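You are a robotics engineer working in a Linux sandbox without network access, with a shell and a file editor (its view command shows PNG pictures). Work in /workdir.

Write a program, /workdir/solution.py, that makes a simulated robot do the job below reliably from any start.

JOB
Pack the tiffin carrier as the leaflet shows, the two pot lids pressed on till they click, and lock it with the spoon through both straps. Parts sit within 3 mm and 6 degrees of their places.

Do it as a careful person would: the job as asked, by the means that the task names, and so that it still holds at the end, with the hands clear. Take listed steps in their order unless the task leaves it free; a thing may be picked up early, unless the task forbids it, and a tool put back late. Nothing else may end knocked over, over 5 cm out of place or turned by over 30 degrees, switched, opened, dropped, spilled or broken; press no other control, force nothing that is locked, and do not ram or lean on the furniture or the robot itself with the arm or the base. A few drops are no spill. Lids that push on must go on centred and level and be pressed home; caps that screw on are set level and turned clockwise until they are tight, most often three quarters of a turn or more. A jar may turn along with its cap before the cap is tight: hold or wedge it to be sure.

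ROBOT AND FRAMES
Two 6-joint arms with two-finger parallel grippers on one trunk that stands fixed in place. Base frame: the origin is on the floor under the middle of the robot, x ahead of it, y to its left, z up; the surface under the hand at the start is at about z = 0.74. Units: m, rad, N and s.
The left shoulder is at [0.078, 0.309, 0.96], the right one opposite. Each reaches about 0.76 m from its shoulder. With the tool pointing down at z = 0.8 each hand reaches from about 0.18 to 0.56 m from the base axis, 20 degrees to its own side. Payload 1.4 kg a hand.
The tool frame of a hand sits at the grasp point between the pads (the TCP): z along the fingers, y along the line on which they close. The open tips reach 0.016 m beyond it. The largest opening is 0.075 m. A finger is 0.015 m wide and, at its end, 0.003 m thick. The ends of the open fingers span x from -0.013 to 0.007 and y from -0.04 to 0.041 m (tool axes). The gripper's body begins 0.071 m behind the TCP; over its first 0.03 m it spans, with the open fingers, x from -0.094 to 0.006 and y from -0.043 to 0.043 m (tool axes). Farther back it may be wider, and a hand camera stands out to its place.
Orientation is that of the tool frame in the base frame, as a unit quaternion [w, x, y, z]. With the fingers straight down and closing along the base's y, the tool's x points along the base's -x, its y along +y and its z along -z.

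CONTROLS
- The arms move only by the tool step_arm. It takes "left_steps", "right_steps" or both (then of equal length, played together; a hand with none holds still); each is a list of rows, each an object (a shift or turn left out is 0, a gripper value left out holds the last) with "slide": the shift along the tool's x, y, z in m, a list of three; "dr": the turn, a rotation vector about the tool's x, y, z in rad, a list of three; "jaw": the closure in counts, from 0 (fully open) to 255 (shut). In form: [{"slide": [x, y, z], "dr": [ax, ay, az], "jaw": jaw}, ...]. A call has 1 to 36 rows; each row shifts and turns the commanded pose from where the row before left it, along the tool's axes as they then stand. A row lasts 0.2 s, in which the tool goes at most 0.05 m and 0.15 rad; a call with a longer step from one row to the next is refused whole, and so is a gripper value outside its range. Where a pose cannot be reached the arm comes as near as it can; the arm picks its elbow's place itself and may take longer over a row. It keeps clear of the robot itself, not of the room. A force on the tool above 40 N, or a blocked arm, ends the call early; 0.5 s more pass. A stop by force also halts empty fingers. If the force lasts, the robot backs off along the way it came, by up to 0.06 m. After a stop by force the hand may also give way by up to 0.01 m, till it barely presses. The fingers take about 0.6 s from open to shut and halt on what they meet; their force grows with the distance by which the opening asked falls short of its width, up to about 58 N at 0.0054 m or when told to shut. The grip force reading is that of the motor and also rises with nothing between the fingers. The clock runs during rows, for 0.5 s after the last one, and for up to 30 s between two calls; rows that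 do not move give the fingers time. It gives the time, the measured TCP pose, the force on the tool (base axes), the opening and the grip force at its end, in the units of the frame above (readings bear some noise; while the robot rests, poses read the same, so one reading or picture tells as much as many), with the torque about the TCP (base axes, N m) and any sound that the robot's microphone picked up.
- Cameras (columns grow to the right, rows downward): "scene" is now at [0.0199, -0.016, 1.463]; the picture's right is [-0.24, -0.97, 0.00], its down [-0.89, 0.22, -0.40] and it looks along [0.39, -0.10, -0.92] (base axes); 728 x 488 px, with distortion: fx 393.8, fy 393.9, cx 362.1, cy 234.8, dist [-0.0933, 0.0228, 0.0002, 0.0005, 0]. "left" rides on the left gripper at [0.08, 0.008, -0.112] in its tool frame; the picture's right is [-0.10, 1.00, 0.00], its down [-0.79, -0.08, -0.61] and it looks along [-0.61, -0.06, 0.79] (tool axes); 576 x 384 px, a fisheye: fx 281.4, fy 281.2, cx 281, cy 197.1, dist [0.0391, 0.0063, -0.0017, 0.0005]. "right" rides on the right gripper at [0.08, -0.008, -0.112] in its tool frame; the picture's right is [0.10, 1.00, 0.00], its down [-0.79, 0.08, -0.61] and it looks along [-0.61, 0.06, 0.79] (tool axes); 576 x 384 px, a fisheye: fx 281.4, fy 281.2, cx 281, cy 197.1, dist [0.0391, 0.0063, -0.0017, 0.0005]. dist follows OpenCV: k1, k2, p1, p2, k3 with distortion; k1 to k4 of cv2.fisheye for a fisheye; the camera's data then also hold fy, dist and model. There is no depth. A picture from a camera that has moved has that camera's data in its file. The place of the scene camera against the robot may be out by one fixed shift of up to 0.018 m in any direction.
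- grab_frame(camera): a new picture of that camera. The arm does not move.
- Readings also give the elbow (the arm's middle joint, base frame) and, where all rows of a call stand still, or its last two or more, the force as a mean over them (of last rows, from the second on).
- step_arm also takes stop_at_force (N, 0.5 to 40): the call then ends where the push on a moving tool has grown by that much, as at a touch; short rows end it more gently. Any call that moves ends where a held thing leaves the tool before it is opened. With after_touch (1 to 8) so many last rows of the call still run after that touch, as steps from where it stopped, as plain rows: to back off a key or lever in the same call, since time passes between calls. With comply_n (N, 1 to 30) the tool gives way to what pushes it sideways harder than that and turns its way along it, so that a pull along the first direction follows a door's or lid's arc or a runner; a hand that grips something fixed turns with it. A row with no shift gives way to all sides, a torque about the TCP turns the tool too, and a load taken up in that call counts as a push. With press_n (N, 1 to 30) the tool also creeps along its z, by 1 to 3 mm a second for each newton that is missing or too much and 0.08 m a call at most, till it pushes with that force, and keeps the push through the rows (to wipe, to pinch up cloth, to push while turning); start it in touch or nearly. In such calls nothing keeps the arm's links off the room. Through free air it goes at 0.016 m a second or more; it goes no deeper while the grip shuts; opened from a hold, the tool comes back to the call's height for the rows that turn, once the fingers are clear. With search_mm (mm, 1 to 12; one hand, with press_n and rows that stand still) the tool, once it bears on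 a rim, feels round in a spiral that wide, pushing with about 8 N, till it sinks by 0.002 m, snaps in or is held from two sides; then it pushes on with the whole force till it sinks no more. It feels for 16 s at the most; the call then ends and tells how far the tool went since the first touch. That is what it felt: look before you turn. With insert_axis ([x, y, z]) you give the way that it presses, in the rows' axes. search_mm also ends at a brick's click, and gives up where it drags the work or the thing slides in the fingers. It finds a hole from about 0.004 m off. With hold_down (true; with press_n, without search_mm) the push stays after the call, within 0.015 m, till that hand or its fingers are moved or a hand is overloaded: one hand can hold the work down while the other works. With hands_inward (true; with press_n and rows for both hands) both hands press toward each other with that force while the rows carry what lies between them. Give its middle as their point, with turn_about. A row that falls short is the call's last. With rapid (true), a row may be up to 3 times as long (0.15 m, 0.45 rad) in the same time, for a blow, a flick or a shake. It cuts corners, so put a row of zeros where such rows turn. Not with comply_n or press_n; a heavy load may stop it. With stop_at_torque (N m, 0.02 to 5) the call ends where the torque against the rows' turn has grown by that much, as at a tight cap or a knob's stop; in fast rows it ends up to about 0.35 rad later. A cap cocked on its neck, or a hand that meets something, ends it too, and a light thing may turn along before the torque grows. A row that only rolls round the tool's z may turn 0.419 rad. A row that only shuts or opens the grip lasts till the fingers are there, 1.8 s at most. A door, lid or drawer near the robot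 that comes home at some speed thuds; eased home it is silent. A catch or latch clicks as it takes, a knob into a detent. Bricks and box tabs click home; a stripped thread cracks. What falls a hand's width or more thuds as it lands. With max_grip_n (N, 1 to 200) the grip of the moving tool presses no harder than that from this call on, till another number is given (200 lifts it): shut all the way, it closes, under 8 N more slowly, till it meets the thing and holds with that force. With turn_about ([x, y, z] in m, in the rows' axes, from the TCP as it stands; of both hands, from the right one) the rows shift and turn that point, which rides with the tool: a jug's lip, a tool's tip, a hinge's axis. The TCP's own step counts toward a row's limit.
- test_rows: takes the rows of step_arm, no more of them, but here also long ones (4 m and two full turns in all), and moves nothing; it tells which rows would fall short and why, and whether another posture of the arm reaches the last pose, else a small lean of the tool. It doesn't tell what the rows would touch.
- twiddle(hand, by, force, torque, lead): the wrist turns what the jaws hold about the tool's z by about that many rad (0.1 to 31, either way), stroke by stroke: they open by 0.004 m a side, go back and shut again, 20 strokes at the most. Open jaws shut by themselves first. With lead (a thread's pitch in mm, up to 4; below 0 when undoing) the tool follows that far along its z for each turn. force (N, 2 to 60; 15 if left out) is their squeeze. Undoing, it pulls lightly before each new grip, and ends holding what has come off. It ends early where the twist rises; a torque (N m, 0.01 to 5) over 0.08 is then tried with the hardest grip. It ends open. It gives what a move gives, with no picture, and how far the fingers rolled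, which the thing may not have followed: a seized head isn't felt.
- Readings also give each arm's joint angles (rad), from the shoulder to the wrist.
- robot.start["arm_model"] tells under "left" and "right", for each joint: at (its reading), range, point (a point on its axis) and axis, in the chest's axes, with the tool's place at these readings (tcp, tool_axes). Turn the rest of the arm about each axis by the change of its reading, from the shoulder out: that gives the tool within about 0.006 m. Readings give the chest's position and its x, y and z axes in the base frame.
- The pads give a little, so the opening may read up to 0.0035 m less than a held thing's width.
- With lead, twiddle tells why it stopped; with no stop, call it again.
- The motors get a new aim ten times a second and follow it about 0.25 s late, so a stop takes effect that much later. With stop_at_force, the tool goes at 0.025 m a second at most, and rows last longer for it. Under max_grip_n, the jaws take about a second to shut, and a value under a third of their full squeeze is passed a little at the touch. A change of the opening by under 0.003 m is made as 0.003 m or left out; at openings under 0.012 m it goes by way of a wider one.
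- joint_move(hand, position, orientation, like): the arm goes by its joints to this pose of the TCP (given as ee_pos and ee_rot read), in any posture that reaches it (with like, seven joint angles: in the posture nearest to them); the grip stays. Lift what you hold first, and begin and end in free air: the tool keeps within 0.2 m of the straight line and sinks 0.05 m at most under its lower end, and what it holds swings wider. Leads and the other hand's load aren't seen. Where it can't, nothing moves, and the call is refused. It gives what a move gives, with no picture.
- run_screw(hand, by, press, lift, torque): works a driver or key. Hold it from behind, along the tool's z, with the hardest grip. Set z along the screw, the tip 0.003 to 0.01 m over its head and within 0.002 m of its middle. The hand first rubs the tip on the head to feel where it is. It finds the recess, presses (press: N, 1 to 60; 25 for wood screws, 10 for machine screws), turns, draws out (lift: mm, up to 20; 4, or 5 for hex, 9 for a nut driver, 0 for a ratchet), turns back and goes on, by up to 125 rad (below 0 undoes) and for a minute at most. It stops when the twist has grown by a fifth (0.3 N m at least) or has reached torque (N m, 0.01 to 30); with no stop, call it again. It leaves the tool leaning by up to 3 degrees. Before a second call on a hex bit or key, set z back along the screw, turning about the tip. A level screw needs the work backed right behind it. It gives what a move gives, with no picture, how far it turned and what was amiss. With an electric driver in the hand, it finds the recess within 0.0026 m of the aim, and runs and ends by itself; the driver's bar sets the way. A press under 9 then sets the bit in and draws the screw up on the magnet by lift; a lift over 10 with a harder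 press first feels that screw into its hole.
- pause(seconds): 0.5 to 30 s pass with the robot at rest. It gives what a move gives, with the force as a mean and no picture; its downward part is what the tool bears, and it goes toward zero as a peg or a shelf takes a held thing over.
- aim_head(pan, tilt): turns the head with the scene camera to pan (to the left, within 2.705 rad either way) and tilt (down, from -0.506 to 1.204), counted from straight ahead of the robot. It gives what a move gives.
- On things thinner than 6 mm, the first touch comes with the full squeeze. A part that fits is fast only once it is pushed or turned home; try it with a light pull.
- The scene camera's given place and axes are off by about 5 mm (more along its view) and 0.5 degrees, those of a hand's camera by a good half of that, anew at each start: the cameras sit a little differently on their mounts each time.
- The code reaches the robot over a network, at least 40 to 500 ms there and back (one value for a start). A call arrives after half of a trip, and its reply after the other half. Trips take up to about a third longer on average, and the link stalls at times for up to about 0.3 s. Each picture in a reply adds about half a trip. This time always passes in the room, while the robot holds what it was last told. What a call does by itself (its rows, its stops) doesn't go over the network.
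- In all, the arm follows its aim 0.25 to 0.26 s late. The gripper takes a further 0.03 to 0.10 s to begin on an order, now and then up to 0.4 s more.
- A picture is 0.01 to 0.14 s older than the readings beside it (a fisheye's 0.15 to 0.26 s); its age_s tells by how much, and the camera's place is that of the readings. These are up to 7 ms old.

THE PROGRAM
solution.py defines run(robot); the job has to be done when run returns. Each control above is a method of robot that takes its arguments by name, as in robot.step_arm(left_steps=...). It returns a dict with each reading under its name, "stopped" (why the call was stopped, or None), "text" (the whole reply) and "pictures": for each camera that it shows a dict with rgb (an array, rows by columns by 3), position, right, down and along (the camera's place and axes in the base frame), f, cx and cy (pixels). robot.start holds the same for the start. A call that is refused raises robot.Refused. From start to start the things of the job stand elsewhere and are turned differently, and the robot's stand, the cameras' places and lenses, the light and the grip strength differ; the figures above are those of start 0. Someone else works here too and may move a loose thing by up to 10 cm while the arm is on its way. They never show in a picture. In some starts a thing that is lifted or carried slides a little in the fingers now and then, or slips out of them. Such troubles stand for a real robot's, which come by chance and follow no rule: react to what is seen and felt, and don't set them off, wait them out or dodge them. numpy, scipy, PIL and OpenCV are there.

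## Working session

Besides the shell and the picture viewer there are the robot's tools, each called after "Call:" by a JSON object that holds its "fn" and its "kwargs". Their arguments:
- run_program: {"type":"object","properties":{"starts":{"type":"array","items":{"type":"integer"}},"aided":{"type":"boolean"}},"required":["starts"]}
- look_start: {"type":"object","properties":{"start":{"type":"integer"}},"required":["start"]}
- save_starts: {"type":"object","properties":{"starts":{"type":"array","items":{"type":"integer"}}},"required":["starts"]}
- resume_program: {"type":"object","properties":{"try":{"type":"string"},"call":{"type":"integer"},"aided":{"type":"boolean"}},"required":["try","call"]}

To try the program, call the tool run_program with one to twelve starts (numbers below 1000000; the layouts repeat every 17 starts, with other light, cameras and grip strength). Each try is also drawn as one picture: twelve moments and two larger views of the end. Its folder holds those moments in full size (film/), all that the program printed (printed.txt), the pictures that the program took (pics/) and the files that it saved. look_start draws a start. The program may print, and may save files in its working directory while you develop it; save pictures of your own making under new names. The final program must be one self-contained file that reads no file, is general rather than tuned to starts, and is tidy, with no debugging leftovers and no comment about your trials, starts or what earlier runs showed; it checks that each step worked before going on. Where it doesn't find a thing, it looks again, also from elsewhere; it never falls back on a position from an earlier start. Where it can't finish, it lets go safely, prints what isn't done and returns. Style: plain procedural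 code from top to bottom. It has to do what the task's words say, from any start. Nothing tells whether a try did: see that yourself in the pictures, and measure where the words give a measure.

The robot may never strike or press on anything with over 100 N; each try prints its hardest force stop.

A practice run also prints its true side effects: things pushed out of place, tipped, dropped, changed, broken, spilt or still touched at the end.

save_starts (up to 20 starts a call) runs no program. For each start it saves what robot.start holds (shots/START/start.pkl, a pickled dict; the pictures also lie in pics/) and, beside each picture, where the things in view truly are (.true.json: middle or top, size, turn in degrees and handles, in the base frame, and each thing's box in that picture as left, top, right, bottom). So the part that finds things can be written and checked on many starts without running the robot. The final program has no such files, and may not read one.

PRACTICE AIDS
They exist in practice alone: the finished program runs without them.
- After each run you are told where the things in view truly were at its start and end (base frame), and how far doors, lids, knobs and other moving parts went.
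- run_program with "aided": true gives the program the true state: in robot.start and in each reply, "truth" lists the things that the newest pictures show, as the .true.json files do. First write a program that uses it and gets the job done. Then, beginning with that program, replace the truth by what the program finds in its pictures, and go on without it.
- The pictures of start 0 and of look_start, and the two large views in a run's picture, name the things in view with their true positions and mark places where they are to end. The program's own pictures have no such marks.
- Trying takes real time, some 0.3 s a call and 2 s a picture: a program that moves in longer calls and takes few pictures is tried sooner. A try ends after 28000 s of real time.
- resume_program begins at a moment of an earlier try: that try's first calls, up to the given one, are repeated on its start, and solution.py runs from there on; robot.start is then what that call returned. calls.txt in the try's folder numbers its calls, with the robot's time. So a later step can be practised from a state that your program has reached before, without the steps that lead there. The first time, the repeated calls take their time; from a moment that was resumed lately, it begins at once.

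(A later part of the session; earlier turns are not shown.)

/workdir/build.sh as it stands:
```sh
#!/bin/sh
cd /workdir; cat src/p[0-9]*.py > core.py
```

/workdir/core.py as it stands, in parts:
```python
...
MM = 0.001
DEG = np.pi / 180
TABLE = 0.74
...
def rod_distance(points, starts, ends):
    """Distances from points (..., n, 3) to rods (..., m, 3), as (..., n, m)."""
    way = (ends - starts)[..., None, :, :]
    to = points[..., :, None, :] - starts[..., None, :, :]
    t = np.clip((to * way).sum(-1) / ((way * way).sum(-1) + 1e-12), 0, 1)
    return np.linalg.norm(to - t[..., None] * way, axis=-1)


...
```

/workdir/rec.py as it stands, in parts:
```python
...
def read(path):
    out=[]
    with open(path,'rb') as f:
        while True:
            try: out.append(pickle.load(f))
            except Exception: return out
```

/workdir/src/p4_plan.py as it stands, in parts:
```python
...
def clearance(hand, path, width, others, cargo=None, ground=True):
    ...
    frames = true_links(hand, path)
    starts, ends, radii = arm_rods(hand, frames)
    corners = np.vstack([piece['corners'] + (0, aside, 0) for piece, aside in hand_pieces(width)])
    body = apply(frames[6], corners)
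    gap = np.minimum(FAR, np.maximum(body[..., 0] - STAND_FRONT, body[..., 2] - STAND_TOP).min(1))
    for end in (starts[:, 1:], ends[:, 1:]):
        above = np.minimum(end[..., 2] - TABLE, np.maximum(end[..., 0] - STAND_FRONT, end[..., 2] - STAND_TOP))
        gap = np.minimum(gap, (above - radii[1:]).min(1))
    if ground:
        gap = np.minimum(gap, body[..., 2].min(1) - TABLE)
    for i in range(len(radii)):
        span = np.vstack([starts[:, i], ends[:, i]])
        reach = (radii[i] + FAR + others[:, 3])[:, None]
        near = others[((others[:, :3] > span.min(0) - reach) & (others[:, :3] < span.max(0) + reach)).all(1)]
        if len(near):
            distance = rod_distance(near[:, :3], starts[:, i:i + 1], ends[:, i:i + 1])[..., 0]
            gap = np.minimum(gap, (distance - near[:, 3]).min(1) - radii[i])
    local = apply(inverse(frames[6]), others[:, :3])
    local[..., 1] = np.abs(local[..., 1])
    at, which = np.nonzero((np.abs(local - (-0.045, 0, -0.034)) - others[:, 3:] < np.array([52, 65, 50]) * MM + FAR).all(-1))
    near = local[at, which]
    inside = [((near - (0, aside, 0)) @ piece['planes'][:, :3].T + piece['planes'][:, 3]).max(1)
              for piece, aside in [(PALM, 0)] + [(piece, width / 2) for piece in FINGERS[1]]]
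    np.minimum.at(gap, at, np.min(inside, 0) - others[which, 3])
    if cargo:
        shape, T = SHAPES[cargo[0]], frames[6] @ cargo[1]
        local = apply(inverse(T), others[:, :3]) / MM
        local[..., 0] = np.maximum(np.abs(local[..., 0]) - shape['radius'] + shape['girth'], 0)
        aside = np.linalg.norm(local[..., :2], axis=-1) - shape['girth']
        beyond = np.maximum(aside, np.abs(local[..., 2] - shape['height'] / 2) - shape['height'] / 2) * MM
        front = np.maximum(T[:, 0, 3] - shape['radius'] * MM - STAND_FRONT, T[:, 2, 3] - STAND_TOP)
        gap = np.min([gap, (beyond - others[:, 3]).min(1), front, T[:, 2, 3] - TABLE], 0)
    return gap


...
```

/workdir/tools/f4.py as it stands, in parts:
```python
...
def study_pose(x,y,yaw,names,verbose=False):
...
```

```bash
cd /workdir && python - <<'E'
p='/workdir/src/p4_plan.py'; s=open(p).read()
s=s.replace('''    if ground:
        gap = np.minimum(gap, body[..., 2].min(1) - TABLE)
''','''    if ground:
        gap = np.minimum(gap, body[..., 2].min(1) - TABLE)
    foot = starts[:, :1] - (0, 0, 0.07)
    outer = np.concatenate([body, ends[:, -1:]], 1)
    own = rod_distance(outer, np.concatenate([foot, starts[:, :1]], 1), np.concatenate([starts[:, :1], ends[:, :1]], 1))
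    gap = np.minimum(gap, own.min((1, 2)) - 0.075)
''')
s=s.replace('''        gap = np.min([gap, (beyond - others[:, 3]).min(1), front, T[:, 2, 3] - TABLE], 0)''','''        own = rod_distance(T[:, None, :3, 3], starts[:, :1], ends[:, :1])[:, 0, 0] - shape['radius'] * MM - 0.06
        gap = np.min([gap, (beyond - others[:, 3]).min(1), front, own, T[:, 2, 3] - TABLE], 0)''')
open(p,'w').write(s)
E
sh build.sh; cat > tools/f5.py <<'E'
from f4 import *
names=['rice tier','inner lid 1','inner lid 3','empty tier','red pot','green pot','red lid','green lid','top lid','handle','spoon']
print(' '*13,*['%9s'%n[-9:] for n in names])
for r in eval(sys.argv[1]):
    for d in (-45,-30,-15,0,10,20,30,45,60):
        a=30; o=study_pose(0.06+r*np.cos(a*DEG),-0.3+r*np.sin(a*DEG),a-180+d,names)
        print('%.2f %5d   '%(r,d),*['%9s'%x.split('/')[1] for x in o],flush=True)
E
cd tools; export OMP_NUM_THREADS=1; (python f5.py "(0.35,0.38)" > /tmp/a.txt &  python f5.py "(0.41,0.44)" > /tmp/b.txt; wait); cat /tmp/a.txt; tail -n +2 /tmp/b.txt
```

```text
              rice tier ner lid 1 ner lid 3 mpty tier   red pot green pot   red lid green lid   top lid    handle     spoon
0.35   -45      0.1(16)    0.2(8)   0.1(16)   0.0(16)    0.7(0)   1.5(32)    0.7(0)   1.7(24)    0.0(8)   0.1(16)   1.8(-8)
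0.35   -30      0.0(16)    0.7(0)   0.1(16)   0.0(16)    0.7(0)   1.4(-8)    0.7(0)   1.4(-8)    0.0(8)   0.0(16)    1.1(0)
0.35   -15      0.0(16)   0.5(-8)   0.3(16)   0.0(16)    0.7(0)    0.7(0)    0.7(0)    0.8(0)    0.0(8)   0.0(16)    1.0(8)
0.35     0      0.0(16)   0.6(-8)   0.6(16)   0.0(16)    0.7(0)    0.7(0)    0.7(0)    0.7(0)    0.0(8)   0.0(16)         -
0.35    10      0.0(16)   0.5(-8)   0.4(16)   0.0(16)    0.7(0)    0.7(0)    0.8(0)    0.7(0)    0.0(8)   0.0(16)    1.1(0)
0.35    20      0.0(16)    0.7(0)   0.2(16)   0.0(16)    0.8(0)    0.7(0)   0.8(-8)    0.7(0)    0.0(8)   0.0(16)    1.0(8)
0.35    30      0.0(16)    0.7(0)   0.1(16)   0.0(16)   1.4(-8)    0.7(0)   1.4(-8)    0.7(0)    0.0(8)   0.0(16)    1.1(0)
0.35    45      0.1(16)    0.2(8)   0.1(16)   0.0(16)   1.5(32)    0.7(0)   1.7(24)    0.7(0)    0.0(8)   0.1(16)  0.9(-16)
0.35    60      0.2(16)    0.1(8)   0.0(16)   0.1(16)   1.5(32)    0.6(0)   1.7(24)    0.7(0)    0.0(8)   0.3(16)    0.5(0)
0.38   -45      0.1(16)    0.4(8)   0.1(16)   0.0(16)    0.8(0)   1.5(32)    0.8(0)   1.7(24)    0.0(8)   0.2(16)   1.3(-8)
0.38   -30      0.0(16)   1.4(40)   0.2(16)   0.0(16)    0.8(0)   1.5(-8)    0.8(0)   1.5(-8)    0.0(8)   0.1(16)    1.0(0)
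0.38   -15      0.0(16)   0.5(-8)   0.4(16)   0.0(16)    0.8(0)    0.8(0)    0.8(0)   0.8(-8)    0.0(8)   0.0(16)    1.0(8)
0.38     0      0.0(16)   0.8(-8)   0.6(24)   0.0(16)    0.8(0)    0.8(0)    0.8(0)    0.8(0)    0.0(8)   0.0(16)         -
0.38    10      0.0(16)   0.6(-8)   0.5(16)   0.0(16)    0.8(0)    0.8(0)   0.8(-8)    0.8(0)    0.0(8)   0.0(16)    1.0(8)
0.38    20      0.0(16)   1.1(-8)   0.3(16)   0.0(16)    0.8(0)    0.8(0)   0.8(-8)    0.8(0)    0.0(8)   0.0(16)    1.0(8)
0.38    30      0.0(16)   1.4(40)   0.2(16)   0.0(16)   1.5(-8)    0.8(0)   1.5(-8)    0.8(0)    0.0(8)   0.1(16)    1.0(0)
0.38    45      0.1(16)    0.4(8)   0.1(16)   0.0(16)   1.5(32)    0.8(0)   1.7(24)    0.8(0)    0.0(8)   0.2(16)  1.1(-16)
0.38    60      0.4(16)    0.3(8)   0.0(16)   0.1(16)   1.5(32)    0.8(0)   1.7(24)    0.8(0)    0.0(8)   0.4(24)    0.5(0)
0.41   -45      0.4(16)  1.6(-16)   0.2(16)   0.0(16)    1.4(8)   1.5(32)    1.1(0)   1.7(24)   0.1(16)   0.3(24)    1.1(8)
0.41   -30      0.1(16)   1.5(40)   0.3(16)   0.0(16)    1.1(0)   1.5(32)    1.0(0)   1.8(24)   0.1(16)   0.2(16)    1.0(8)
0.41   -15      0.0(16)   0.7(-8)   0.5(24)   0.0(16)    1.1(0)   1.0(-8)    1.0(0)   0.9(-8)   0.1(16)   0.1(16)    1.0(8)
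0.41     0      0.0(16)   1.2(-8)   0.6(24)   0.0(16)    1.1(0)    1.1(0)    1.0(0)    1.0(0)   0.1(16)   0.1(16)    1.0(0)
0.41    10      0.0(16)   0.8(-8)   0.6(24)   0.0(16)   1.0(-8)    1.1(0)   0.9(-8)    1.0(0)   0.1(16)   0.1(16)    1.0(8)
0.41    20      0.0(16)   1.4(40)   0.4(24)   0.0(16)   0.9(-8)    1.1(0)   0.9(-8)    1.0(0)   0.1(16)   0.1(16)    1.0(8)
0.41    30      0.1(16)   1.5(40)   0.3(16)   0.0(16)   1.5(32)    1.1(0)   1.8(24)    1.0(0)   0.1(16)   0.2(16)    1.0(8)
0.41    45      0.4(16)  1.6(-16)   0.2(16)   0.0(16)   1.5(32)    1.4(8)   1.7(24)    1.1(0)   0.1(16)   0.3(24)    1.1(8)
0.41    60      0.6(24)   0.7(16)   0.1(16)   0.1(16)   1.5(32)    1.3(8)   1.7(24)    1.1(0)   0.1(16)   0.5(24)    0.5(0)
0.44   -45      0.5(24)   1.7(40)   0.3(24)   0.0(16)    1.7(8)   1.5(32)    1.3(8)   1.7(24)   0.1(16)   0.3(24)    1.1(8)
0.44   -30      0.5(24)   1.6(40)   0.3(24)   0.0(16)    1.9(8)   1.5(32)    1.4(8)   1.8(24)   0.1(16)   0.2(24)    1.0(8)
0.44   -15      0.1(16)   1.4(40)   0.6(24)   0.0(16)   2.6(16)   1.3(-8)    1.7(8)   1.1(-8)   0.1(16)   0.2(24)    1.0(8)
0.44     0      0.0(16)   1.6(32)   0.6(24)   0.0(16)   2.2(-8)   2.2(-8)    2.1(0)    2.1(0)   0.1(16)   0.2(24)    1.0(8)
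0.44    10      0.1(16)   1.3(-8)   0.6(24)   0.0(16)   1.4(-8)         -   1.2(-8)    2.1(8)   0.1(16)   0.2(24)    1.0(8)
0.44    20      0.2(16)   1.4(40)   0.6(24)   0.0(16)   1.2(-8)   2.4(16)   1.0(-8)    1.6(8)   0.1(16)   0.2(24)    1.0(8)
0.44    30      0.5(24)   1.6(40)   0.3(24)   0.0(16)   1.5(32)    1.9(8)   1.8(24)    1.4(8)   0.1(16)   0.2(24)    1.0(8)
0.44    45      0.5(24)   1.7(40)   0.3(24)   0.0(16)   1.5(32)    1.7(8)   1.7(24)    1.3(8)   0.1(16)   0.3(24)    1.1(8)
0.44    60      1.7(24)   0.7(16)   0.2(16)   0.1(16)   1.5(32)    1.5(8)   1.7(24)    1.2(8)   0.1(16)  0.8(-24)    0.6(0)
```

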